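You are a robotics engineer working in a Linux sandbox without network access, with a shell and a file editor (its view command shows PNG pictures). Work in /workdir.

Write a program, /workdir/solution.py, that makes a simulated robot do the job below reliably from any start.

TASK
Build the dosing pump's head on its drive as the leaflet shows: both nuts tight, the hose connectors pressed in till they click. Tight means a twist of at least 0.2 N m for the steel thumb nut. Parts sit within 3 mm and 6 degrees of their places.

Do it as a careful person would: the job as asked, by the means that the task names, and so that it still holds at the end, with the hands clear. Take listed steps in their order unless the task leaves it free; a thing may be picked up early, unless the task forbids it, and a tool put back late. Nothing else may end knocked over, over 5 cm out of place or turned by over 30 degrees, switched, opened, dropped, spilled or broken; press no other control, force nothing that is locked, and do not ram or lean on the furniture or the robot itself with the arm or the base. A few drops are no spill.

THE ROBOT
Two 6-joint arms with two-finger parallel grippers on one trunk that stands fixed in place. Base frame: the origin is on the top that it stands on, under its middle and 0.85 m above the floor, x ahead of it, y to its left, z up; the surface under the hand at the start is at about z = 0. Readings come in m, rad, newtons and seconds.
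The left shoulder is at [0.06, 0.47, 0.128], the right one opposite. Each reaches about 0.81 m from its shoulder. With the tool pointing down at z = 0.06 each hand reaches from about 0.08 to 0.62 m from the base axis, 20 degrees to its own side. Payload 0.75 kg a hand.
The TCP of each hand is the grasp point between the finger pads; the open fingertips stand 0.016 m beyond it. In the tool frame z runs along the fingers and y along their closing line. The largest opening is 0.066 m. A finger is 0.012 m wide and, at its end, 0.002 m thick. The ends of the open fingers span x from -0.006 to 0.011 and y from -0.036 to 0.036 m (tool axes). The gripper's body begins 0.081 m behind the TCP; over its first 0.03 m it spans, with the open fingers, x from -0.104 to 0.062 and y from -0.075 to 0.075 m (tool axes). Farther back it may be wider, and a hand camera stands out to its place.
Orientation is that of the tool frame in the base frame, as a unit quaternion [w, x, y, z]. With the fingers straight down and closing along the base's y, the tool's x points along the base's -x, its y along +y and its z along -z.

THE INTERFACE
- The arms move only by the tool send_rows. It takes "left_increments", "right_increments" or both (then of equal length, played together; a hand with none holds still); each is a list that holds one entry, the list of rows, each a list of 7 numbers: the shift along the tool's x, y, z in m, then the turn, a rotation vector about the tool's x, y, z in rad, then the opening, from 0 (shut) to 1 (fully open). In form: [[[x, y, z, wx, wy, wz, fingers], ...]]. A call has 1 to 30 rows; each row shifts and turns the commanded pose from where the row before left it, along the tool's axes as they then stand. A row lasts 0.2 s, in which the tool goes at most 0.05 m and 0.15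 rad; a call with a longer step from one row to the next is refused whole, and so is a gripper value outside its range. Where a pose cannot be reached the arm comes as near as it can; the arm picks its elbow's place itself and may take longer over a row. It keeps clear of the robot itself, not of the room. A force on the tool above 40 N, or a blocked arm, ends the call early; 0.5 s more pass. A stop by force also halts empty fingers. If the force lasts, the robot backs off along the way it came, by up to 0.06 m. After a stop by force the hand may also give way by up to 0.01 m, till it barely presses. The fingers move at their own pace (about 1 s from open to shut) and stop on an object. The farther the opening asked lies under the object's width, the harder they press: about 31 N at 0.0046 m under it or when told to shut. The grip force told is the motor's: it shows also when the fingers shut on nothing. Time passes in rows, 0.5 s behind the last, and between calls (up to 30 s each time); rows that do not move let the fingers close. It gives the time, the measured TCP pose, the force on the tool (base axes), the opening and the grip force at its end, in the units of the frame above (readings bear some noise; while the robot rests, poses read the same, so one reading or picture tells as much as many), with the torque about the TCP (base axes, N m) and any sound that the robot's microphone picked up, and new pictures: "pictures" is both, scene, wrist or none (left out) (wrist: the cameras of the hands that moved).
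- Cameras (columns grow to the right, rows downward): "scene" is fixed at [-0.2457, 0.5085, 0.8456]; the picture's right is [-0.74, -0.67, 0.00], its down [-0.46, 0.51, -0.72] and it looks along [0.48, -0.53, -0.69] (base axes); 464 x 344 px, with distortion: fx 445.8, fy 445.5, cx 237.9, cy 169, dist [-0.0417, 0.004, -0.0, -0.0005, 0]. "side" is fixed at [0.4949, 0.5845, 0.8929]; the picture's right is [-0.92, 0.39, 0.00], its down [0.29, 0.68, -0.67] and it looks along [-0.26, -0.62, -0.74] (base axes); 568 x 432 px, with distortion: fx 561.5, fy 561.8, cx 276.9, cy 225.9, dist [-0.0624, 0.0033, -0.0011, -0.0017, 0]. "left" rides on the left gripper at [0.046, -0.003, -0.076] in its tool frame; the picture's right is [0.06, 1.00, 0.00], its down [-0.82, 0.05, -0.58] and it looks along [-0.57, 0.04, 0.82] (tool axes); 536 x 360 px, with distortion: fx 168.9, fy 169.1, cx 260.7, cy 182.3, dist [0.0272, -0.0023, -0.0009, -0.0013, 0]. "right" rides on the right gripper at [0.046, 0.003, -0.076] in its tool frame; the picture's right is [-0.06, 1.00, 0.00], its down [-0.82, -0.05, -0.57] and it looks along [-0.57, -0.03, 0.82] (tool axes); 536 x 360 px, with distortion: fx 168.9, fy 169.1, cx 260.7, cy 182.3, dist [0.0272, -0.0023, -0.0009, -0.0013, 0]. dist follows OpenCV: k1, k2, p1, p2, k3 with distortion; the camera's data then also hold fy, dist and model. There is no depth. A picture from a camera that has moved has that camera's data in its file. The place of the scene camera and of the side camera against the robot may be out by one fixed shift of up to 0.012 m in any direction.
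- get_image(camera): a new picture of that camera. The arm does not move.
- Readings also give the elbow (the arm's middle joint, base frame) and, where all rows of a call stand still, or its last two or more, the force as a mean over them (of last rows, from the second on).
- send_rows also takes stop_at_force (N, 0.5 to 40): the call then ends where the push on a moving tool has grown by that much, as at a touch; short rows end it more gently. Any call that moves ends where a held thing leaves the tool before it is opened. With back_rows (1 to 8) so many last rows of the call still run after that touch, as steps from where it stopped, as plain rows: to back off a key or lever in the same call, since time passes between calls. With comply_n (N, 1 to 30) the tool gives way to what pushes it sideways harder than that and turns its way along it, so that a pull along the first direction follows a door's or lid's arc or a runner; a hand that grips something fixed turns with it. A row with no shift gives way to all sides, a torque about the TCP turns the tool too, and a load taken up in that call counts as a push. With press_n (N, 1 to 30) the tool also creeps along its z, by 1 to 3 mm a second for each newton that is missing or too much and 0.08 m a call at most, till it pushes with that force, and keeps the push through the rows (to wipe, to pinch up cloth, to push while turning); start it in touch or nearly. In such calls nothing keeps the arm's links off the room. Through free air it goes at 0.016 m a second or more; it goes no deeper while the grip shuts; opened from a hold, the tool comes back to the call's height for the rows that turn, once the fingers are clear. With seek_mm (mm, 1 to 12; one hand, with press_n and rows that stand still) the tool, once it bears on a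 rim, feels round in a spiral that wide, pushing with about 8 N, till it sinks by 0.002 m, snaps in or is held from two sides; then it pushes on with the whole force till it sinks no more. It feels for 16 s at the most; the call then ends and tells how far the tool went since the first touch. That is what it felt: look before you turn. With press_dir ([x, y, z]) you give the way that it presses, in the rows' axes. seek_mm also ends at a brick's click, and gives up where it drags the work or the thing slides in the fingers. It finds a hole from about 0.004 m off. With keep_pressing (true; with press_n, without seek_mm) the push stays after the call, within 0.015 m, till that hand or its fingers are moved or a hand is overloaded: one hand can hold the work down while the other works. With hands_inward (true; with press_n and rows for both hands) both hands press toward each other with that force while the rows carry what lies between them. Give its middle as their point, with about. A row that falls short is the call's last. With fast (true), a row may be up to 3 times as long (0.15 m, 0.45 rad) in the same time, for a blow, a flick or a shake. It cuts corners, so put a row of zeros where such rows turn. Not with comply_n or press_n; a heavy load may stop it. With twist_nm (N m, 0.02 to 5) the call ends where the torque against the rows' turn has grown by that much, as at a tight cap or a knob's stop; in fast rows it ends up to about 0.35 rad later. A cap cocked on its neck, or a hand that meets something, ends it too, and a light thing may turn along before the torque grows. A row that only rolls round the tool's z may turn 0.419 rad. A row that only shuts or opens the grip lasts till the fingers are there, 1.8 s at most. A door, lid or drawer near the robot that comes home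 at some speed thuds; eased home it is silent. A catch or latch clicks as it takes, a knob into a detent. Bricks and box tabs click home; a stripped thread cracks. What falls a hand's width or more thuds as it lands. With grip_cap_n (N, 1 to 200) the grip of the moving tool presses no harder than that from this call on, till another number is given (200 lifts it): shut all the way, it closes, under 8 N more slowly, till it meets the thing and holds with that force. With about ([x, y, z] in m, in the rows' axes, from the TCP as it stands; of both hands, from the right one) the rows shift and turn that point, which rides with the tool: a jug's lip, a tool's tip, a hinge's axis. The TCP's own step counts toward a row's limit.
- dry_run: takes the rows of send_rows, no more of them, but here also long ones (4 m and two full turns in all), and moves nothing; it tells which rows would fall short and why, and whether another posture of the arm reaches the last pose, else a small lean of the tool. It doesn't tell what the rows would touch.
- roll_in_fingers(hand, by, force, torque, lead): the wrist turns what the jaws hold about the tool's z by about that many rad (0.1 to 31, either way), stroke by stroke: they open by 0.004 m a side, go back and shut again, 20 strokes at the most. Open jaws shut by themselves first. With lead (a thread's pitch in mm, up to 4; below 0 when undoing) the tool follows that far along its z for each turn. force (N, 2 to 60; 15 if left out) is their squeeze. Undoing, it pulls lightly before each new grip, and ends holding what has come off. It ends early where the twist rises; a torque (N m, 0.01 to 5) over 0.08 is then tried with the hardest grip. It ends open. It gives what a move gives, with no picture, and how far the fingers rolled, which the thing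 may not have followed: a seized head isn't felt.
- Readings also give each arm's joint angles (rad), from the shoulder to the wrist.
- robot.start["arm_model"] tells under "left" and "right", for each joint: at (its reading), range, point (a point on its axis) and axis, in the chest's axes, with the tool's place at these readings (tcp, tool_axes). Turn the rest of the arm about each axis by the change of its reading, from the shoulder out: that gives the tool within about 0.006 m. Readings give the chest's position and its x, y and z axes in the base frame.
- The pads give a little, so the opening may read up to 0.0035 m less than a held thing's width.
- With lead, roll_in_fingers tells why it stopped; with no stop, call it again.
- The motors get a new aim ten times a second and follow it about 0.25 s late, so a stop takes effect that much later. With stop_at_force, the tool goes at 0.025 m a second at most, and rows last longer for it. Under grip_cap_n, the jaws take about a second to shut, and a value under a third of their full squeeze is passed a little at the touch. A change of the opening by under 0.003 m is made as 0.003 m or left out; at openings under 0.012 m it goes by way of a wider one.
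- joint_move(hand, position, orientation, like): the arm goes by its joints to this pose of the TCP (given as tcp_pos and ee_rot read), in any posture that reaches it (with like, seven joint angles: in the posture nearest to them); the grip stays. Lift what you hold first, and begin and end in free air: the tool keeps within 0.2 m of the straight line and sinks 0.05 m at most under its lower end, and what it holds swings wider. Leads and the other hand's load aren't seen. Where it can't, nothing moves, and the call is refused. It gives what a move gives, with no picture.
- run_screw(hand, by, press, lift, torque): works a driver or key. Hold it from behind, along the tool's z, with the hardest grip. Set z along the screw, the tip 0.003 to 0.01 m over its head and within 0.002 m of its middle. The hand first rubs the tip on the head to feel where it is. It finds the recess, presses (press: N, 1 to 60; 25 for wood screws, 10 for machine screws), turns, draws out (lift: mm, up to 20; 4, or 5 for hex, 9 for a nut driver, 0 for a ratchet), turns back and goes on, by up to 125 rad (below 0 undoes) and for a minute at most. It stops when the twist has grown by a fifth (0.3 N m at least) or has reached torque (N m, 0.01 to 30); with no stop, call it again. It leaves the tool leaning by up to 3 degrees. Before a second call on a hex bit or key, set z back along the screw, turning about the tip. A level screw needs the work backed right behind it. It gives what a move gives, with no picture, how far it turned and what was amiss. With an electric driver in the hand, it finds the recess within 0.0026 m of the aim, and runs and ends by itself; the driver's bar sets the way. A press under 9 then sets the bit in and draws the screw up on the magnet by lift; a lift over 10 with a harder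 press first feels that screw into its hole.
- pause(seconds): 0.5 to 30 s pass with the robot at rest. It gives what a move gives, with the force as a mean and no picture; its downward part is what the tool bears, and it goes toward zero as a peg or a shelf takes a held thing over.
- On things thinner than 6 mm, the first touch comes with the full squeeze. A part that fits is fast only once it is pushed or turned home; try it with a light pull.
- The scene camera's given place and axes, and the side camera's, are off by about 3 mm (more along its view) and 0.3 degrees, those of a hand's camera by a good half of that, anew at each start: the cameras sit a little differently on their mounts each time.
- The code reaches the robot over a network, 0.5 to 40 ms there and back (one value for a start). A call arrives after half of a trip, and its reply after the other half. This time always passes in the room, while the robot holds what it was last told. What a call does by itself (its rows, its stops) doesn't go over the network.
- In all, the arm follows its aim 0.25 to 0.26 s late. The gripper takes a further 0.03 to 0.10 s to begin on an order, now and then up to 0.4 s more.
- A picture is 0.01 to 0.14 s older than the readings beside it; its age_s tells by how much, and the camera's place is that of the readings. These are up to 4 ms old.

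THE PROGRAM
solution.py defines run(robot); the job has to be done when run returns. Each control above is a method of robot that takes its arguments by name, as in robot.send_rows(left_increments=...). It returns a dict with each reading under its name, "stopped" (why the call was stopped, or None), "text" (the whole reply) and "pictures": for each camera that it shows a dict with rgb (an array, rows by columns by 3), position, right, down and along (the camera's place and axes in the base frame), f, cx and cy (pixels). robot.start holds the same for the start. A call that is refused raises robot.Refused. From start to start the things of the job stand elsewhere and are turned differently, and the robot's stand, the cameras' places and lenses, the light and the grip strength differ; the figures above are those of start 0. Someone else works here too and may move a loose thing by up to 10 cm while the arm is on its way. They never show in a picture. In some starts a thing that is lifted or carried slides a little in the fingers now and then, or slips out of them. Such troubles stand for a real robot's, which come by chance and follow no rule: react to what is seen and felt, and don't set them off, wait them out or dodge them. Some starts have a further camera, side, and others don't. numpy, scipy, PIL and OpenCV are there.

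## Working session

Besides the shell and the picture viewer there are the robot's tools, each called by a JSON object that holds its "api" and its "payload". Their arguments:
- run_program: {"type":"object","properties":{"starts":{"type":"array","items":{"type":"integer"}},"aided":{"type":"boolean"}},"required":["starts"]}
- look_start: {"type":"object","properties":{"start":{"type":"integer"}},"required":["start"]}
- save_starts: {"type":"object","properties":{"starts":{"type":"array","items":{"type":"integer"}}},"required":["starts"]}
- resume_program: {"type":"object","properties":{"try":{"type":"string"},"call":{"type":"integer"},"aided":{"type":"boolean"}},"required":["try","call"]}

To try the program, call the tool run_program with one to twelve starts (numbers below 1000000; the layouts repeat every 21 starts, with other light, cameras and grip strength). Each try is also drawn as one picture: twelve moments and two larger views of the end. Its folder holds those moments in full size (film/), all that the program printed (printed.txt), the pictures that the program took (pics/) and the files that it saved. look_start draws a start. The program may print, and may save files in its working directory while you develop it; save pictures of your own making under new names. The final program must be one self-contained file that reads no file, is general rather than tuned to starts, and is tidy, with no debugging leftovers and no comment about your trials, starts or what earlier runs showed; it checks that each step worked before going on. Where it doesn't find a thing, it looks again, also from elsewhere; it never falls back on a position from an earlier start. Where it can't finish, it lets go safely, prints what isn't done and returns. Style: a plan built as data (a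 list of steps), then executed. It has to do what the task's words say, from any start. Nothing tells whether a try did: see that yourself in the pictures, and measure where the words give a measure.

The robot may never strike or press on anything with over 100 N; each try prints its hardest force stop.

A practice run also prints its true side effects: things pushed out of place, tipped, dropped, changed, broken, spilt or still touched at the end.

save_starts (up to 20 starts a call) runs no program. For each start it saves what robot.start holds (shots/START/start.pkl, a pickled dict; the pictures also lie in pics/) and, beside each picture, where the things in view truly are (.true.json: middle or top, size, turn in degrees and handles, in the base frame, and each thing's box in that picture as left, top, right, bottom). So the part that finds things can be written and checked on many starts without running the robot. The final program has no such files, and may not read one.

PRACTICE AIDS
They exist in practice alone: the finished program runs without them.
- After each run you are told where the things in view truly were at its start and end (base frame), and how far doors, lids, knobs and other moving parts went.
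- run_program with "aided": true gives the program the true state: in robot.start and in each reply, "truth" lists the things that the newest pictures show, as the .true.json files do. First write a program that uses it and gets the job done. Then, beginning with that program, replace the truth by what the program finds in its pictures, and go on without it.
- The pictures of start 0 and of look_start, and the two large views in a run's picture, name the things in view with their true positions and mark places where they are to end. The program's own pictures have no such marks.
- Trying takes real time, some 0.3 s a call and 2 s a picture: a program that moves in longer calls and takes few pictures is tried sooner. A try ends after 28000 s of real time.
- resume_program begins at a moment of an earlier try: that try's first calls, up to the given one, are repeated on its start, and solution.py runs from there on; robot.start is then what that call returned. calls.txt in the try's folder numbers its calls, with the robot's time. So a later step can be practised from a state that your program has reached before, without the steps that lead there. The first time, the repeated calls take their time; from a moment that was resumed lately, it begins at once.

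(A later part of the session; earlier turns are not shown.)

```bash
cd /workdir; wc -l s/*.py x/*.py; cat s/10_geo.py s/20_shape.py
```

```text
   96 s/10_geo.py
  290 s/20_shape.py
  140 s/30_vision.py
  193 s/40_calib.py
  155 s/50_arm.py
  208 s/60_plan.py
  131 s/65_find.py
  175 x/exp1.py
   40 x/harness.py
   35 x/m1.py
   11 x/m2.py
   21 x/m3.py
   48 x/m4.py
 1543 total
"""Builds the dosing pump's head on its drive, as the leaflet shows.

Lengths are in mm and angles in rad. Places are given in the station frame: its origin lies on the
table under the drive's shaft, x points away from the robot, y to the left and z up.
"""
from dataclasses import dataclass, field
from functools import cache, cached_property
from itertools import product

import cv2
import numpy as np
from scipy.ndimage import gaussian_filter1d, maximum_filter

X, Y, Z = np.eye(3)
DEG = np.pi / 180
HANDS = ('right', 'left')


class Failed(Exception):
    """A step did not work out."""


# ---------------------------------------------------------------------------------- geometry

def turn(vector):
    return cv2.Rodrigues(np.array(vector, float))[0]


def turn_vector(R):
    return cv2.Rodrigues(np.ascontiguousarray(R))[0].ravel()


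def unit(v):
    return v / np.maximum(np.linalg.norm(v, axis=-1, keepdims=True), 1e-12)


def length(v):
    return float(np.linalg.norm(v))


def angle(a, b):
    return float(np.arccos(np.clip(unit(a) @ unit(b), -1, 1)))


def heading(v):
    return float(np.arctan2(v[1], v[0]))


def wrap(a, period=2 * np.pi):
    return (a + period / 2) % period - period / 2


def swing(a, b):
    """The shortest turn that takes direction a to direction b."""
    axis = np.cross(a, b)
    return turn(unit(axis if length(axis) > 1e-9 else np.cross(a, [.3, .5, .8])) * angle(a, b))


def pose(place=(0, 0, 0), R=np.eye(3)):
    T = np.eye(4)
    T[:3, :3], T[:3, 3] = R, place
    return T


def inverse(T):
    return pose(-T[:3, :3].T @ T[:3, 3], T[:3, :3].T)


def apply(T, points):
    return points @ T[:3, :3].T + T[:3, 3]


def shifted(T, shift):
    return pose(T[:3, 3] + shift, T[:3, :3])


def nudged(T, twist):
    """T shifted by twist[:3] and turned about its own origin by twist[3:]."""
    return pose(T[:3, 3] + twist[:3], turn(twist[3:]) @ T[:3, :3])


def twist_to(A, B):
    return np.r_[B[:3, 3] - A[:3, 3], turn_vector(B[:3, :3] @ A[:3, :3].T)]


def facing(yaw, pitch=0.0):
    """Tool axes with the fingers down and the camera looking toward yaw; pitch tips them forward."""
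    return turn(yaw * Z) @ turn(-pitch * Y) @ np.diag([-1.0, 1.0, -1.0])


def spread(*deviations):
    return np.diag(np.square(np.concatenate([np.atleast_1d(d) for d in deviations]), dtype=float))


def rectangle(half_x, half_y, x=0.0, y=0.0):
    return [(x + i * half_x, y + j * half_y) for i, j in ((-1, -1), (1, -1), (1, 1), (-1, 1))]


# ------------------------------------------------------------------------------------ shapes

# How the inner side of an edge differs from its outer side, as weights on red, green and blue.
CUES = {'bright': (1 / 3, 1 / 3, 1 / 3), 'dark': (-1 / 3, -1 / 3, -1 / 3), 'red': (1, -.5, -.5),
        'green': (-.6, 1.2, -.6), 'blue': (-.5, -.5, 1), 'not red': (-.8, 0, 0),
        'not blue': (0, 0, -.8), 'cream': (.6, .4, -.3), 'any': (0, 0, 0), 'stripe': (0, 0, 0)}
CUE = {name: i for i, name in enumerate(CUES)} | {None: -1}
CUE_WEIGHTS = np.array(list(CUES.values()), np.float32)


class Shape:
    """Edges that show in a picture, and solids that hide things and stand in the hand's way.

    An edge lies between two faces. It has one cue for when it is the outline (one face shows) and
    one for when it is a crease (both show).
    """

    def __init__(self):
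        self.edges, self.barrels, self.boxes, self.posts = np.zeros((0, 14)), [], [], []

    def _add(self, points, along, face, side, outline, crease):
        columns = [np.broadcast_to(v, points.shape) for v in (points, along, face, side)]
        cues = np.broadcast_to([CUE[outline], CUE[crease]], (len(points), 2))
        self.edges = np.vstack([self.edges, np.hstack(columns + [cues])])

    def line(self, a, b, face, side, outline, crease, count):
        a, b = np.array(a, float), np.array(b, float)
        self._add(a + (np.arange(count)[:, None] + .5) / count * (b - a), unit(b - a), face, side, outline, crease)

    def rim(self, centre, radius, face, outline, crease, count, arc=(0, 2 * np.pi), outward=1):
        a = arc[0] + (np.arange(count) + .5) / count * (arc[1] - arc[0])
        out = np.c_[np.cos(a), np.sin(a), 0 * a]
        self._add(centre + radius * out, np.cross(Z, out), face, outward * out, outline, crease)

    def spot(self, centre, radius, face, cue, count):
        """A round mark or hole in a flat face."""
        self.rim(centre, radius, face, None, cue, count, outward=1e-3)

    def border(self, corners, z, face, outline, crease, counts, trim, outward=1):
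        for i, (a, b) in enumerate(zip(corners, corners[1:] + corners[:1])):
            a, b = np.r_[a, z], np.r_[b, z]
            along = unit(b - a)
            self.line(a + trim * along, b - trim * along, face, outward * np.cross(along, Z), outline, crease,
                      counts[i % len(counts)])

    def barrel(self, centre, low, high, cue, count):
        """The two outlines of an upright round wall; low and high are (z, radius)."""
        share = (np.arange(count) + .5) / count
        z, radius = (np.array(low) + share[:, None] * np.subtract(high, low)).T
        self.barrels.append((np.array(centre, float), z, radius, (high[1] - low[1]) / (high[0] - low[0]), CUE[cue]))

    def box(self, low, high):
        self.boxes.append((np.minimum(low, high).astype(float), np.maximum(low, high).astype(float)))

    def post(self, centre, radius, low, high):
        self.posts.append((np.array(centre, float), radius, low, high))

    def contour(self, eye):
        """Edge points that face the eye: their places, directions, outward directions and cues."""
        points, along, face, side = np.hsplit(self.edges[:, :12], 4)
        sight = unit(eye - points)
        flat = np.linalg.norm(side, axis=1) < .5
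        a = (face * sight).sum(1)
        b = np.where(flat, a, (side * sight).sum(1))
        both = (a > 0) & (b > 0)
        cue = np.where(both, self.edges[:, 13], np.where((a > 0) | (b > 0), self.edges[:, 12], -1))
        cue[(abs(a) < .1) | (abs(b) < .08)] = -1
        rows = [np.c_[points, along, np.where(both[:, None], unit(side), face + side), cue]]
        for centre, z, radius, slope, cue in self.barrels:
            away = eye[:2] - centre
            cosine = (radius + slope * (eye[2] - z)) / max(length(away), 1e-6)
            for sign in (1, -1):
                a = heading(away) + sign * np.arccos(np.clip(cosine, -1, 1))
                out = np.c_[np.cos(a), np.sin(a), 0 * a]
                rows.append(np.c_[centre + radius[:, None] * out[:, :2], z, Z + slope * out, out,
                                  np.where(abs(cosine) < .9, cue, -1)])
        rows = np.vstack(rows)
        rows = rows[rows[:, 9] >= 0]
        return rows[:, :3], rows[:, 3:6], rows[:, 6:9], rows[:, 9].astype(int)

    def hides(self, points, eye, margin):
        sight = eye - points
        sight[abs(sight) < 1e-9] = 1e-9
        hidden = np.zeros(len(points), bool)
        for low, high in self.boxes:
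            a, b = (low - margin - points) / sight, (high + margin - points) / sight
            hidden |= np.minimum(np.maximum(a, b).min(1), 1) > np.maximum(np.minimum(a, b).max(1), 0) + 1e-6
        for centre, radius, low, high in self.posts:
            off = points[:, :2] - centre
            square, mixed = (sight[:, :2] ** 2).sum(1), (off * sight[:, :2]).sum(1)
            root = np.sqrt(np.maximum(mixed ** 2 - square * ((off ** 2).sum(1) - (radius + margin) ** 2), 0))
            a, b = (low - margin - points[:, 2]) / sight[:, 2], (high + margin - points[:, 2]) / sight[:, 2]
            enter = np.maximum((-mixed - root) / square, np.minimum(a, b))
            leave = np.minimum((-mixed + root) / square, np.maximum(a, b))
            hidden |= np.minimum(leave, 1) > np.maximum(enter, 0) + 1e-6
        return hidden

    def distance(self, points):
        """How far each point is from the solids; negative inside."""
        beyond = [np.maximum(low - points, points - high) for low, high in self.boxes]
        beyond += [np.c_[np.linalg.norm(points[:, :2] - centre, axis=1) - radius,
                         np.maximum(low - points[:, 2], points[:, 2] - high)]
                   for centre, radius, low, high in self.posts]
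        return np.min([np.linalg.norm(np.maximum(b, 0), axis=1) + np.minimum(b.max(1), 0) for b in beyond], axis=0)

    @cached_property
    def bounds(self):
        return self.skin.min(0), self.skin.max(0)

    @cached_property
    def skin(self):
        """Points on the solids' edges."""
        ring = np.c_[np.cos(np.arange(12) * np.pi / 6), np.sin(np.arange(12) * np.pi / 6)]
        points = [np.c_[centre + radius * ring, np.full(12, z)]
                  for centre, radius, low, high in self.posts for z in (low, high)]
        for low, high in self.boxes:
            steps = [np.linspace(a, b, min(int((b - a) / 14) + 2, 12)) for a, b in zip(low, high)]
            points.append(np.array(list(product(steps[0], steps[1], (low[2], high[2])))))
        return np.vstack(points)


class Group:
    """Shapes that keep their places to each other; a body is a shape with its pose."""

    def __init__(self, bodies):
        self.bodies = bodies

    def contour(self, eye):
        pieces = []
        for shape, T in self.bodies:
            points, along, out, cues = shape.contour(apply(inverse(T), eye))
            pieces.append((apply(T, points), along @ T[:3, :3].T, out @ T[:3, :3].T, cues))
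        return [np.concatenate(column) for column in zip(*pieces)]

    def hides(self, points, eye, margin):
        return np.any([shape.hides(apply(inverse(T), points), apply(inverse(T), eye), margin)
                       for shape, T in self.bodies], axis=0)


BOARD_TOP, BLOCK_TOP, DRIVE_TOP, SHAFT_TOP, STUD_TOP = 8.0, 20.0, 70.0, 109.0, 126.0
BOARD_LOW, BOARD_HIGH = np.array([-145.0, -310.0]), np.array([105.0, 310.0])
DRIVE_LOW, DRIVE_HIGH = np.array([-74.5, -74.3]), np.array([64.0, 74.3])
BLOCK_HOLES = [(-95.0, -235.4), (-95.0, -279.4)]
STUDS = [(0.0, -49.0), (0.0, 49.0)]
PORTS = [(-52.0, -46.0), (-52.0, 46.0)]
PINS = [(20.5, 0.0), (0.0, 20.5), (-20.5, 0.0), (0.0, -20.5)]


def board_shape():
    """The kit's board with its white line."""
    s = Shape()
    s.border(rectangle(120, 305, x=-20), BOARD_TOP, Z, None, 'stripe', [24, 60], trim=6, outward=1e-3)
    s.box((*BOARD_LOW, -10), (*BOARD_HIGH, BOARD_TOP))
    return s


def block_shape():
    """The small block on the board in whose holes a connector can stand."""
    s = Shape()
    s.border(rectangle(12.3, 34.2, x=-95, y=-257.4), BLOCK_TOP, Z, 'bright', 'bright', [5, 12], trim=4)
    for hole in BLOCK_HOLES:
        s.spot((*hole, BLOCK_TOP), 3.7, Z, 'dark', 14)
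    s.box((-107.3, -291.6, 0), (-82.7, -223.2, BLOCK_TOP - .3))
    return s


def drive_shape():
    s = Shape()
    s.border(rectangle(69.2, 74.3, x=-5.3), 69.2, Z, 'bright', None, [20], trim=8)
    for stud in STUDS:
        s.barrel(stud, (74, 2.7), (110, 2.7), 'dark', 8)
        s.post(stud, 2.8, DRIVE_TOP, STUD_TOP)
    s.box((*DRIVE_LOW, 0), (*DRIVE_HIGH, 69))
    s.box((-82, -60, 15), (-74, 60, 60))
    s.post((0, 0), 6.5, DRIVE_TOP, SHAFT_TOP)
    return s


def wheel_shape(colour, pins):
    """The rotor (with pins) or the disc (with holes for them); the origin is the plate's middle."""
    s = Shape()
    s.rim((0, 0, 4.4), 28, Z, colour, 'bright', 48)
    s.rim((0, 0, -4.4), 28, -Z, colour, None, 48)
    s.border(rectangle(5.3, 5.3), 4.4, Z, None, 'not ' + colour, [4], trim=1.2, outward=1e-3)
    s.post((0, 0), 28, -4.4, 4.4)
    for pin in PINS:
        if pins:
            s.barrel(pin, (9, 2.7), (24, 2.7), 'any', 6)
            s.post(pin, 2.7, 4, 29)
        else:
            s.spot((*pin, 4.4), 3.25, Z, 'not ' + colour, 10)
    return s


def roller_shape():
    """The origin is its middle."""
    s = Shape()
    for face in (Z, -Z):
        s.rim(8.5 * face, 8, face, 'any', 'any', 24)
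        s.spot(8.5 * face, 3, face, 'dark', 14)
    s.barrel((0, 0), (-6.5, 8), (6.5, 8), 'any', 5)
    s.post((0, 0), 8, -8.5, 8.5)
    return s


def nut_shape():
    """The origin is its middle; the knurled head is on top and the collar below."""
    s = Shape()
    s.rim((0, 0, 8), 12.6, Z, 'any', 'any', 28)
    s.rim((0, 0, -4), 12.6, -Z, 'any', 'any', 28)
    s.barrel((0, 0), (-3, 12.6), (7, 12.6), 'any', 5)
    s.rim((0, 0, -8), 6, -Z, 'any', 'any', 14)
    s.barrel((0, 0), (-7.5, 6), (-4.5, 6), 'any', 2)
    for face in (Z, -Z):
        s.spot(8 * face, 2.9, face, 'dark', 12)
    s.post((0, 0), 12.6, -4, 8)
    s.post((0, 0), 6, -8, -3)
    return s


def cassette_shape():
    """The origin lies in its underside, on the shaft's axis."""
    s = Shape()
    for side, stud, port in zip((-1, 1), STUDS, PORTS):
        s.spot((*stud, 39), 2.9, Z, 'dark', 12)
        s.spot((*port, 39), 9.16, Z, 'bright', 24)
        s.spot((*port, 39), 3.5, Z, 'dark', 12)
        s.line((-60, side * 33.45, 39), (0, side * 33.45, 39), Z, -side * Y, 'any', 'bright', 12)
        s.line((-60, side * 62.2, 39), (44, side * 62.2, 39), Z, side * Y, 'any', 'bright', 16)
        s.line((-66, side * 36, 39), (-66, side * 57, 39), Z, -X, 'any', 'bright', 5)
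        s.line((50, side * 20, 39), (50, side * 56, 39), Z, X, 'any', 'bright', 7)
        s.box((-66, side * 33.5, 0), (50, side * 62, 39))
        s.box((24, side * 24, 0), (50, side * 34, 39))
    s.rim((0, 0, 39), 33.45, Z, 'any', 'bright', 16, arc=(-np.pi / 2, np.pi / 2), outward=-1)
    s.border(rectangle(6, 16, x=44), 58.5, Z, 'any', 'bright', [3, 8], trim=2)
    s.box((33.5, -34, 0), (50, 34, 39))
    s.box((38, -16, 39), (50, 16, 58.5))
    return s


def cover_shape():
    """The origin is the middle of its underside."""
    s = Shape()
    for z, face in ((0, -Z), (6, Z)):
        s.border(rectangle(34, 62), z, face, 'any', None, [10, 20], trim=6)
    for stud in STUDS:
        s.spot((*stud, 6), 2.9, Z, 'any', 12)
    s.rim((0, 0, 25.5), 9.1, Z, 'blue', None, 24)
    s.rim((0, 0, 12.5), 9.1, -Z, 'blue', None, 12)
    s.barrel((0, 0), (14, 9.1), (24, 9.1), 'blue', 6)
    s.box((-34, -62, 0), (34, 62, 6))
    s.post((0, 0), 9.1, 12, 25.5)
    return s


def connector_shape():
    """The origin is its middle; the plug points down and the barb up."""
    s = Shape()
    s.rim((0, 0, -18), 2.6, -Z, 'green', None, 8)
    s.barrel((0, 0), (-16, 3.3), (-9.5, 3.3), 'green', 4)
    s.rim((0, 0, -8), 6.9, -Z, 'green', None, 20)
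    s.barrel((0, 0), (-7, 6.9), (5, 6.9), 'green', 7)
    s.rim((0, 0, 6), 6.9, Z, 'green', None, 20)
    s.barrel((0, 0), (9.5, 3.2), (16.5, 2.1), 'green', 5)
    s.rim((0, 0, 18), 1.7, Z, 'green', None, 6)
    s.post((0, 0), 3.3, -17.5, -8)
    s.post((0, 0), 6.9, -8, 6)
    s.post((0, 0), 2.1, 6, 17.5)
    return s


def finger_shape():
    """The outline of the open fingers' ends as the hand's camera sees it, in the tool frame."""
    s = Shape()
    lines = [((-4, 34.56, 16), (-12.5, 35.98, -18), (0, -1, 0), 20),
             ((8.14, 37, 17), (12.97, 48.5, -8), (1, 1, 0), 20),
             ((-2, 33.73, 18.3), (3, 33.87, 18.8), (0, -1, 0), 4)]
    for (a, b, out, count), mirror in product(lines, ([1, 1, 1], [1, -1, 1])):
        a, b, out = np.multiply([a, b, out], mirror)
        s.line(a, b, unit([46, 0, -76] - a), 1e-3 * out, None, 'dark', count)
    return s


BOARD, BLOCK, DRIVE, FINGERS = board_shape(), block_shape(), drive_shape(), finger_shape()
STATION = Group([(shape, np.eye(4)) for shape in (BOARD, BLOCK, DRIVE)])
SHAPES = {'rotor': wheel_shape('blue', pins=True), 'disc': wheel_shape('red', pins=False),
          'roller': roller_shape(), 'nut': nut_shape(),
          'cassette': cassette_shape(), 'cover': cover_shape(), 'connector': connector_shape()}
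```

```bash
cd /workdir; cat s/30_vision.py s/40_calib.py
```

```text
# ------------------------------------------------------------------------------------ vision

# Two convex pieces that enclose one open finger, in the tool frame.
FINGER_HULLS = [np.array(hull, float) for hull in (
    [(-4, 33.6, 18), (6, 33.6, 19), (-4, 37, 18), (8, 37, 18), (13, 48.5, -8), (9, 40, -41), (12, 60, -35),
     (-21, 42, -55), (-21, 64, -50), (-8, 45, -5)],
    [(9, 40, -38), (12, 62, -35), (22, 42, -50), (22, 66, -50), (19, 41, -42), (19, 66, -42), (22, 42, -58),
     (22, 66, -58), (-22, 42, -58), (-22, 42, -52), (-18, 42, -72), (16, 42, -72), (16, 66, -72)])]
FULL_OPENING = 66.0


class View:
    """A picture together with the pose T of the camera that took it."""

    def __init__(self, picture, T):
        self.image = np.asarray(picture['rgb']).astype(np.float32)
        self.focal = np.array([picture['f'], picture.get('fy', picture['f'])], float)
        self.centre = np.array([picture['cx'], picture['cy']], float)
        self.lens = np.array(picture.get('dist', np.zeros(5)), float)
        self.covered = np.zeros(self.image.shape[:2], np.uint8)
        self.T = T

    @property
    def eye(self):
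        return self.T[:3, 3]

    def cover_fingers(self, tool, opening):
        for hull, side in product(FINGER_HULLS, (1, -1)):
            corners = self.project(apply(tool, (hull - (FULL_OPENING - opening) / 2 * Y) * [1, side, 1]))
            cv2.fillConvexPoly(self.covered, cv2.convexHull(np.round(corners).astype(np.int32)), 1)
        self.covered = cv2.dilate(self.covered, np.ones((7, 7), np.uint8))

    def project(self, points):
        local = (points - self.eye) @ self.T[:3, :3]
        depth = np.maximum(local[..., 2], 1)
        x, y = local[..., 0] / depth, local[..., 1] / depth
        square = np.minimum(x * x + y * y, 6)
        k1, k2, p1, p2 = self.lens[:4]
        radial = 1 + k1 * square + k2 * square ** 2
        return np.stack([x * radial + 2 * p1 * x * y + p2 * (square + 2 * x * x),
                         y * radial + 2 * p2 * x * y + p1 * (square + 2 * y * y)], -1) * self.focal + self.centre

    def rays(self, pixels):
        matrix = np.array([[self.focal[0], 0, self.centre[0]], [0, self.focal[1], self.centre[1]], [0, 0, 1]])
        flat = cv2.undistortPoints(np.array(pixels, float).reshape(-1, 1, 2), matrix, self.lens).reshape(-1, 2)
        return unit(np.c_[flat, np.ones(len(flat))] @ self.T[:3, :3].T)

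    def on_level(self, pixels, z):
        rays = self.rays(pixels)
        return self.eye + rays * ((z - self.eye[2]) / np.minimum(rays[:, 2], -1e-3))[:, None]

    def shows(self, points, blockers=()):
        """Which points lie in the picture, behind neither the fingers nor the blockers."""
        pixels = self.project(points)
        seen = ((points - self.eye) @ self.T[:3, 2] > 20) & (pixels > 3).all(-1)
        seen &= (pixels < np.array(self.covered.shape[::-1]) - 4).all(-1)
        seen[seen] = self.covered[pixels[seen][:, 1].astype(int), pixels[seen][:, 0].astype(int)] == 0
        for shape, T in blockers:
            back = inverse(T)
            seen[seen] = ~shape.hides(apply(back, points[seen]), apply(back, self.eye), 0.7)
        return seen

    def colours(self, pixels):
        pixels = pixels.astype(np.float32)
        return cv2.remap(self.image, pixels[..., 0], pixels[..., 1], cv2.INTER_CUBIC, borderMode=cv2.BORDER_REPLICATE)

    def nearest_edges(self, pixels, normals, cues, reach):
        """Looks along each normal for an edge of the right kind: how far off it is, and how strong."""
        steps = np.arange(-reach - 2, reach + 2.01, .5)
        across = pixels[:, None] + steps[None, :, None] * normals[:, None]
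        along = (normals[:, ::-1] * [1, -1])[:, None]
        profile = (self.colours(across - along) + self.colours(across) + self.colours(across + along)) / 3
        fall = -2 * gaussian_filter1d(profile, 1.2, axis=1, order=1, mode='nearest')
        answer = (fall * CUE_WEIGHTS[cues][:, None]).sum(2)
        plain, stripe = cues == CUE['any'], cues == CUE['stripe']
        answer[plain] = np.sqrt((fall[plain] ** 2).mean(2))
        answer[stripe] = -8 * gaussian_filter1d(profile[stripe].mean(2), 2, axis=1, order=2, mode='nearest')
        before, here, after, steps = answer[:, 3:-5], answer[:, 4:-4], answer[:, 5:-3], steps[4:-4]
        merit = np.where((here > before) & (here >= after), np.sqrt(np.maximum(here, 0)), 0)
        best = (merit * np.exp(-(steps / reach) ** 2)).argmax(1)
        before, here, after, merit = (a[np.arange(len(best)), best] for a in (before, here, after, merit))
        fine = .25 * np.clip((after - before) / np.maximum(2 * here - before - after, 1e-6), -1, 1)
        return steps[best] + fine, np.where(merit > 0, here, 0)

    def match(self, shape, T, blockers, reach):
        """Pairs the shape's visible edge points with edges in the picture."""
        eye = apply(inverse(T), self.eye)
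        points, along, out, cues = shape.contour(eye)
        seen = self.shows(apply(T, points), blockers) & ~shape.hides(points, eye, -0.6)
        if seen.sum() < 4:
            return None
        points = points[seen]
        pixels = self.project(apply(T, points))
        normals = unit((self.project(apply(T, points + .1 * along[seen])) - pixels)[:, ::-1] * [1, -1])
        normals *= np.sign(((self.project(apply(T, points + .1 * out[seen])) - pixels) * normals).sum(1))[:, None]
        offsets, strength = self.nearest_edges(pixels, normals, cues[seen], reach)
        return points, pixels + offsets[:, None] * normals, normals, np.clip((strength - 1.5) / 5, 0, 1)


@dataclass
class Fit:
    T: np.ndarray
    score: float          # share of the visible edge points that met an edge in the picture
    count: int            # number of visible edge points
    weight: np.ndarray    # what the edges alone tell about the twist: inverse covariance
    pull: np.ndarray      # ... and the weight times the twist that they still ask for


def fit_shape(shape, start, views, prior, reaches, blockers=(), pivot=(0, 0, 0), guess=None):
    """Moves the shape from its start until its edges lie on those in the pictures.

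    prior is the covariance of the twist about pivot, a point in the shape's frame. The search
    begins at guess, if there is one.
    """
    anchor, back = start @ pose(pivot), pose(-np.array(pivot, float))
    stiffness, here = np.linalg.inv(prior), anchor if guess is None else guess @ pose(pivot)
    weight, pull, hits = np.zeros((6, 6)), np.zeros(6), np.zeros(0)
    for reach in reaches:
        matches = [(view, view.match(shape, here @ back, blockers, reach)) for view in views]
        matches = [(view, found) for view, found in matches if found]
        if not matches:
            return Fit(start, 0.0, 0, np.zeros((6, 6)), np.zeros(6))
        for tolerance in np.maximum(reach * np.array([.5, .35, .25]), .45):
            rows, misses, trust = [], [], []
            for view, (points, pixels, normals, strength) in matches:
                points = apply(here @ back, points)
                seen = view.project(points)
                slope = ((view.project(points + .01 * np.eye(3)[:, None]) - seen) * normals).sum(2).T / .01
                rows.append(np.c_[slope, np.cross(points - here[:3, 3], slope)])
                misses.append(((pixels - seen) * normals).sum(1))
                trust.append(strength)
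            rows, misses, trust = np.vstack(rows), np.concatenate(misses), np.concatenate(trust)
            hits = trust / (1 + (misses / .9) ** 4)
            trust = trust / (1 + (misses / tolerance) ** 2) ** 2 / (2 * tolerance) ** 2
            weight, pull = rows.T @ (trust[:, None] * rows), rows.T @ (trust * misses)
            step = np.linalg.solve(weight + stiffness, pull + stiffness @ twist_to(here, anchor))
            here, pull = nudged(here, step), pull - weight @ step
    return Fit(here @ back, float(hits.mean()), len(hits), weight, pull)


# ------------------------------------------------------------------ kinematics and calibration

JOINTS = [0, 1, 3, 4, 5, 6]      # the readings that belong to the six real joints
READING_NOISE = 0.9e-3
HAND_CENTRE = 120.0              # the hand's weight acts this far behind the TCP


def rotation_of(quaternion):
    w, *axis = unit(np.array(quaternion, float))
    return turn(unit(np.array(axis)) * 2 * np.arctan2(length(axis), w))


def straightened(columns):
    u, _, v = np.linalg.svd(np.array(columns, float).T)
    return u @ v


def stated_pose(picture):
    """The pose in the base frame that a picture gives for its camera."""
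    axes = straightened([picture[axis] for axis in ('right', 'down', 'along')])
    return pose(1000 * np.array(picture['position']), axes)


class Chain:
    """The joints of one arm, in the base frame."""

    def __init__(self, start, hand):
        model, chest = start['arm_model'][hand], np.array(start['chest position'])
        self.zero = np.array(model['at'])[JOINTS]
        self.limits = np.array(model['range'])[JOINTS]
        self.points = 1000 * (np.array(model['point'])[JOINTS] + chest)
        self.axes = unit(np.array(model['axis'], float)[JOINTS])
        self.home = pose(1000 * (np.array(model['tcp']) + chest), straightened(model['tool_axes']))

    def forward(self, q):
        """The tool's pose, and the axis of each joint with a point on it."""
        R, shift, axes, points = np.eye(3), np.zeros(3), np.empty((6, 3)), np.empty((6, 3))
        for i in range(6):
            axes[i], points[i] = R @ self.axes[i], R @ self.points[i] + shift
            R = R @ turn(self.axes[i] * (q[i] - self.zero[i]))
            shift = points[i] - R @ self.points[i]
        return pose(shift, R) @ self.home, axes, points

    def levers(self, q):
        """The lever that the hand's weight has about each joint, in m."""
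        T, axes, points = self.forward(q)
        arm = T[:3, 3] - HAND_CENTRE * T[:3, 2] - points
        return (axes[:, 1] * arm[:, 0] - axes[:, 0] * arm[:, 1]) / 1000

    def inverse(self, goal, q):
        """Joint angles near q that reach the goal, or None."""
        for _ in range(14):
            T, axes, points = self.forward(q)
            miss = twist_to(T, goal)
            if length(miss[:3]) < .02 and length(miss[3:]) < 1e-4:
                return q
            step = np.linalg.solve(joint_twists(axes, points, T[:3, 3]) + 1e-9 * np.eye(6), miss)
            q = q + step / max(1, abs(step).max() / .5)
        return None

    def usual_posture(self, goal):
        """A guess at the joint angles, with the elbow up and the forearm not rolled."""
        wrist = goal[:3, 3] - 200 * goal[:3, 2]
        q = np.array([heading(wrist - self.points[0]) * np.sign(self.axes[0, 2]), 0.2, 1.5, 0.0, 1.3, 0.0])
        T, axes, _ = self.forward(q)
        R = T[:3, :3]
        q[5] = heading(R.T @ swing(goal[:3, 2], R[:, 2]) @ goal[:3, 0]) * np.sign(axes[5] @ R[:, 2])
        return q


def joint_twists(axes, points, place):
    return np.vstack([np.cross(axes, place - points).T, axes.T])


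class Calibration:
    """Where the station stands, and how the hands truly lie against their readings.

    The unknowns are the station's x, y and yaw in the base frame and, for each arm, the offsets of
    its six joints, the sag of shoulder, elbow and wrist, and the twist of its camera on its mount.
    """
    SAGGING = np.array([[0, 1, 0, 0, 0, 0], [0, 0, 1, 0, 0, 0], [0, 0, 0, 1, 1, 0]], float).T
    ARM_SPREAD = np.r_[[.02] * 3, [.03] * 2, .04, [.012] * 3, [1.5] * 3, [.004] * 3]

    def __init__(self, start):
        self.chains = {hand: Chain(start, hand) for hand in HANDS}
        self.mounts, self.sightings = {}, []
        arm = np.r_[np.zeros(6), 0, -.025, -.012, np.zeros(6)]
        self.expected = np.r_[np.zeros(3), arm, arm]
        self.deviation = np.r_[30, 30, .1, self.ARM_SPREAD, self.ARM_SPREAD]
        for hand in HANDS:
            tool = pose(1000 * np.array(start[hand + '_tcp_pos']), rotation_of(start[hand + '_ee_rot']))
            self.mounts[hand] = inverse(tool) @ stated_pose(start['pictures'][hand])
        self.values, self.covariance = self.expected.copy(), spread(self.deviation)

    @staticmethod
    def _columns(hand):
        first = 3 + 15 * HANDS.index(hand)
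        return slice(first, first + 15)

    @property
    def base(self):
        """The base frame's pose in the station frame."""
        return inverse(pose((*self.values[:2], 0), turn(self.values[2] * Z)))

    def set_station(self, place, yaw):
        self.values[:3] = self.expected[:3] = (*place[:2], yaw)

    def check_mount(self, hand, picture):
        """Corrects the camera's place on the hand by where the open fingers show in its picture."""
        view = View(picture, self.mounts[hand])
        fit = fit_shape(FINGERS, np.eye(4), [view], spread([2] * 3, [1e-5] * 3), (6, 4, 2.5, 1.5))
        if fit.score > .75:
            self.mounts[hand] = inverse(fit.T) @ view.T
            self.deviation[self._columns(hand)][9:12] = .4
        return fit.score > .75

    def mount(self, hand):
        twist = self.values[self._columns(hand)][9:]
        return self.mounts[hand] @ pose(twist[:3], turn(twist[3:]))

    def _bend(self, hand, q):
        values = self.values[self._columns(hand)]
        return values[:6] + self.chains[hand].levers(q) * (self.SAGGING @ values[6:9])

    def links(self, hand, q):
        """The tool's true pose at readings q, and the joints' axes with a point on each."""
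        T, axes, points = self.chains[hand].forward(q + self._bend(hand, q))
        base = self.base
        return base @ T, axes @ base[:3, :3].T, apply(base, points)

    def readings(self, hand, goal, near=None):
        """The joint readings at which the tool truly has the goal pose, or None."""
        chain, goal = self.chains[hand], inverse(self.base) @ goal
        q = chain.inverse(goal, chain.usual_posture(goal) if near is None else near + self._bend(hand, near))
        if q is None:
            return None
        if near is None:
            q[5] = wrap(q[5])
        return q - self._bend(hand, q - self._bend(hand, q))

    def camera(self, hand, q):
        """The camera's pose, how it depends on the unknowns, and its covariance from the readings."""
        tool, axes, points = self.links(hand, q)
        T = tool @ self.mount(hand)
        joints = joint_twists(axes, points, T[:3, 3])
        slope = np.zeros((6, len(self.values)))
        slope[:3, :2] = -self.base[:3, :2]
        slope[:, 2] = np.r_[-np.cross(Z, T[:3, 3]), -Z]
        slope[:, self._columns(hand)] = np.c_[joints, joints * self.chains[hand].levers(q) @ self.SAGGING,
                                              np.kron(np.eye(2), T[:3, :3])]
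        return T, slope, READING_NOISE ** 2 * joints @ joints.T + spread([.25] * 3, [5e-4] * 3)

    def learn(self, hand, q, T, covariance):
        """Takes in a measured camera pose and solves for the unknowns anew."""
        self.sightings.append((hand, q, T, covariance))
        for _ in range(3 if len(self.sightings) < 12 else 1):
            weight = np.diag(self.deviation ** -2.0)
            pull = weight @ (self.expected - self.values)
            for hand, q, T, covariance in self.sightings:
                predicted, slope, noise = self.camera(hand, q)
                miss, trust = twist_to(predicted, T), np.linalg.inv(covariance + noise)
                doubt = np.linalg.inv(covariance + noise + slope @ self.covariance @ slope.T)
                trust /= 1 + miss @ doubt @ miss / 30
                weight += slope.T @ trust @ slope
                pull += slope.T @ trust @ miss
            self.values += np.linalg.solve(weight, pull)
        self.covariance = np.linalg.inv(weight)

    def locate(self, hand, q, picture, opening, blockers, unloaded=True, learn=True):
        """A view whose camera pose is fitted to the station's edges, and the score of that fit."""
        T, slope, noise = self.camera(hand, q)
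        view = View(picture, T)
        view.cover_fingers(T @ inverse(self.mount(hand)), opening)
        prior = 2 * (noise + slope @ self.covariance @ slope.T)
        if not unloaded:
            prior += spread([1.5] * 3, [.008] * 3)
        doubt = view.focal[0] * (np.sqrt(np.trace(prior[3:, 3:])) + np.sqrt(np.trace(prior[:3, :3])) / 250)
        reaches = [r for r in (18, 13, 9, 6, 4) if r < 2.5 * doubt] + [3, 2, 1.5]
        sizes, ways = np.linalg.eigh(prior[3:, 3:])
        rolls = (0, -1, 1, -2, 2) if sizes[2] > .015 ** 2 else (0,)
        guesses = [nudged(pose(view.eye), np.r_[0, 0, 0, .7 * roll * np.sqrt(sizes[2]) * ways[:, 2]]) @ pose(-view.eye)
                   for roll in rolls]
        fit = max((fit_shape(STATION, np.eye(4), [view], prior, reaches, blockers, view.eye, guess)
                   for guess in guesses), key=lambda fit: fit.score)
        if fit.score < .5 or fit.count < 20:
            return view, 0.0
        view.T = inverse(fit.T) @ T
        if unloaded and learn:
            covariance = np.linalg.inv(fit.weight + np.linalg.inv(spread([30] * 3, [.2] * 3)))
            self.learn(hand, q, nudged(view.T, -covariance @ fit.pull), covariance)
        return view, fit.score
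```

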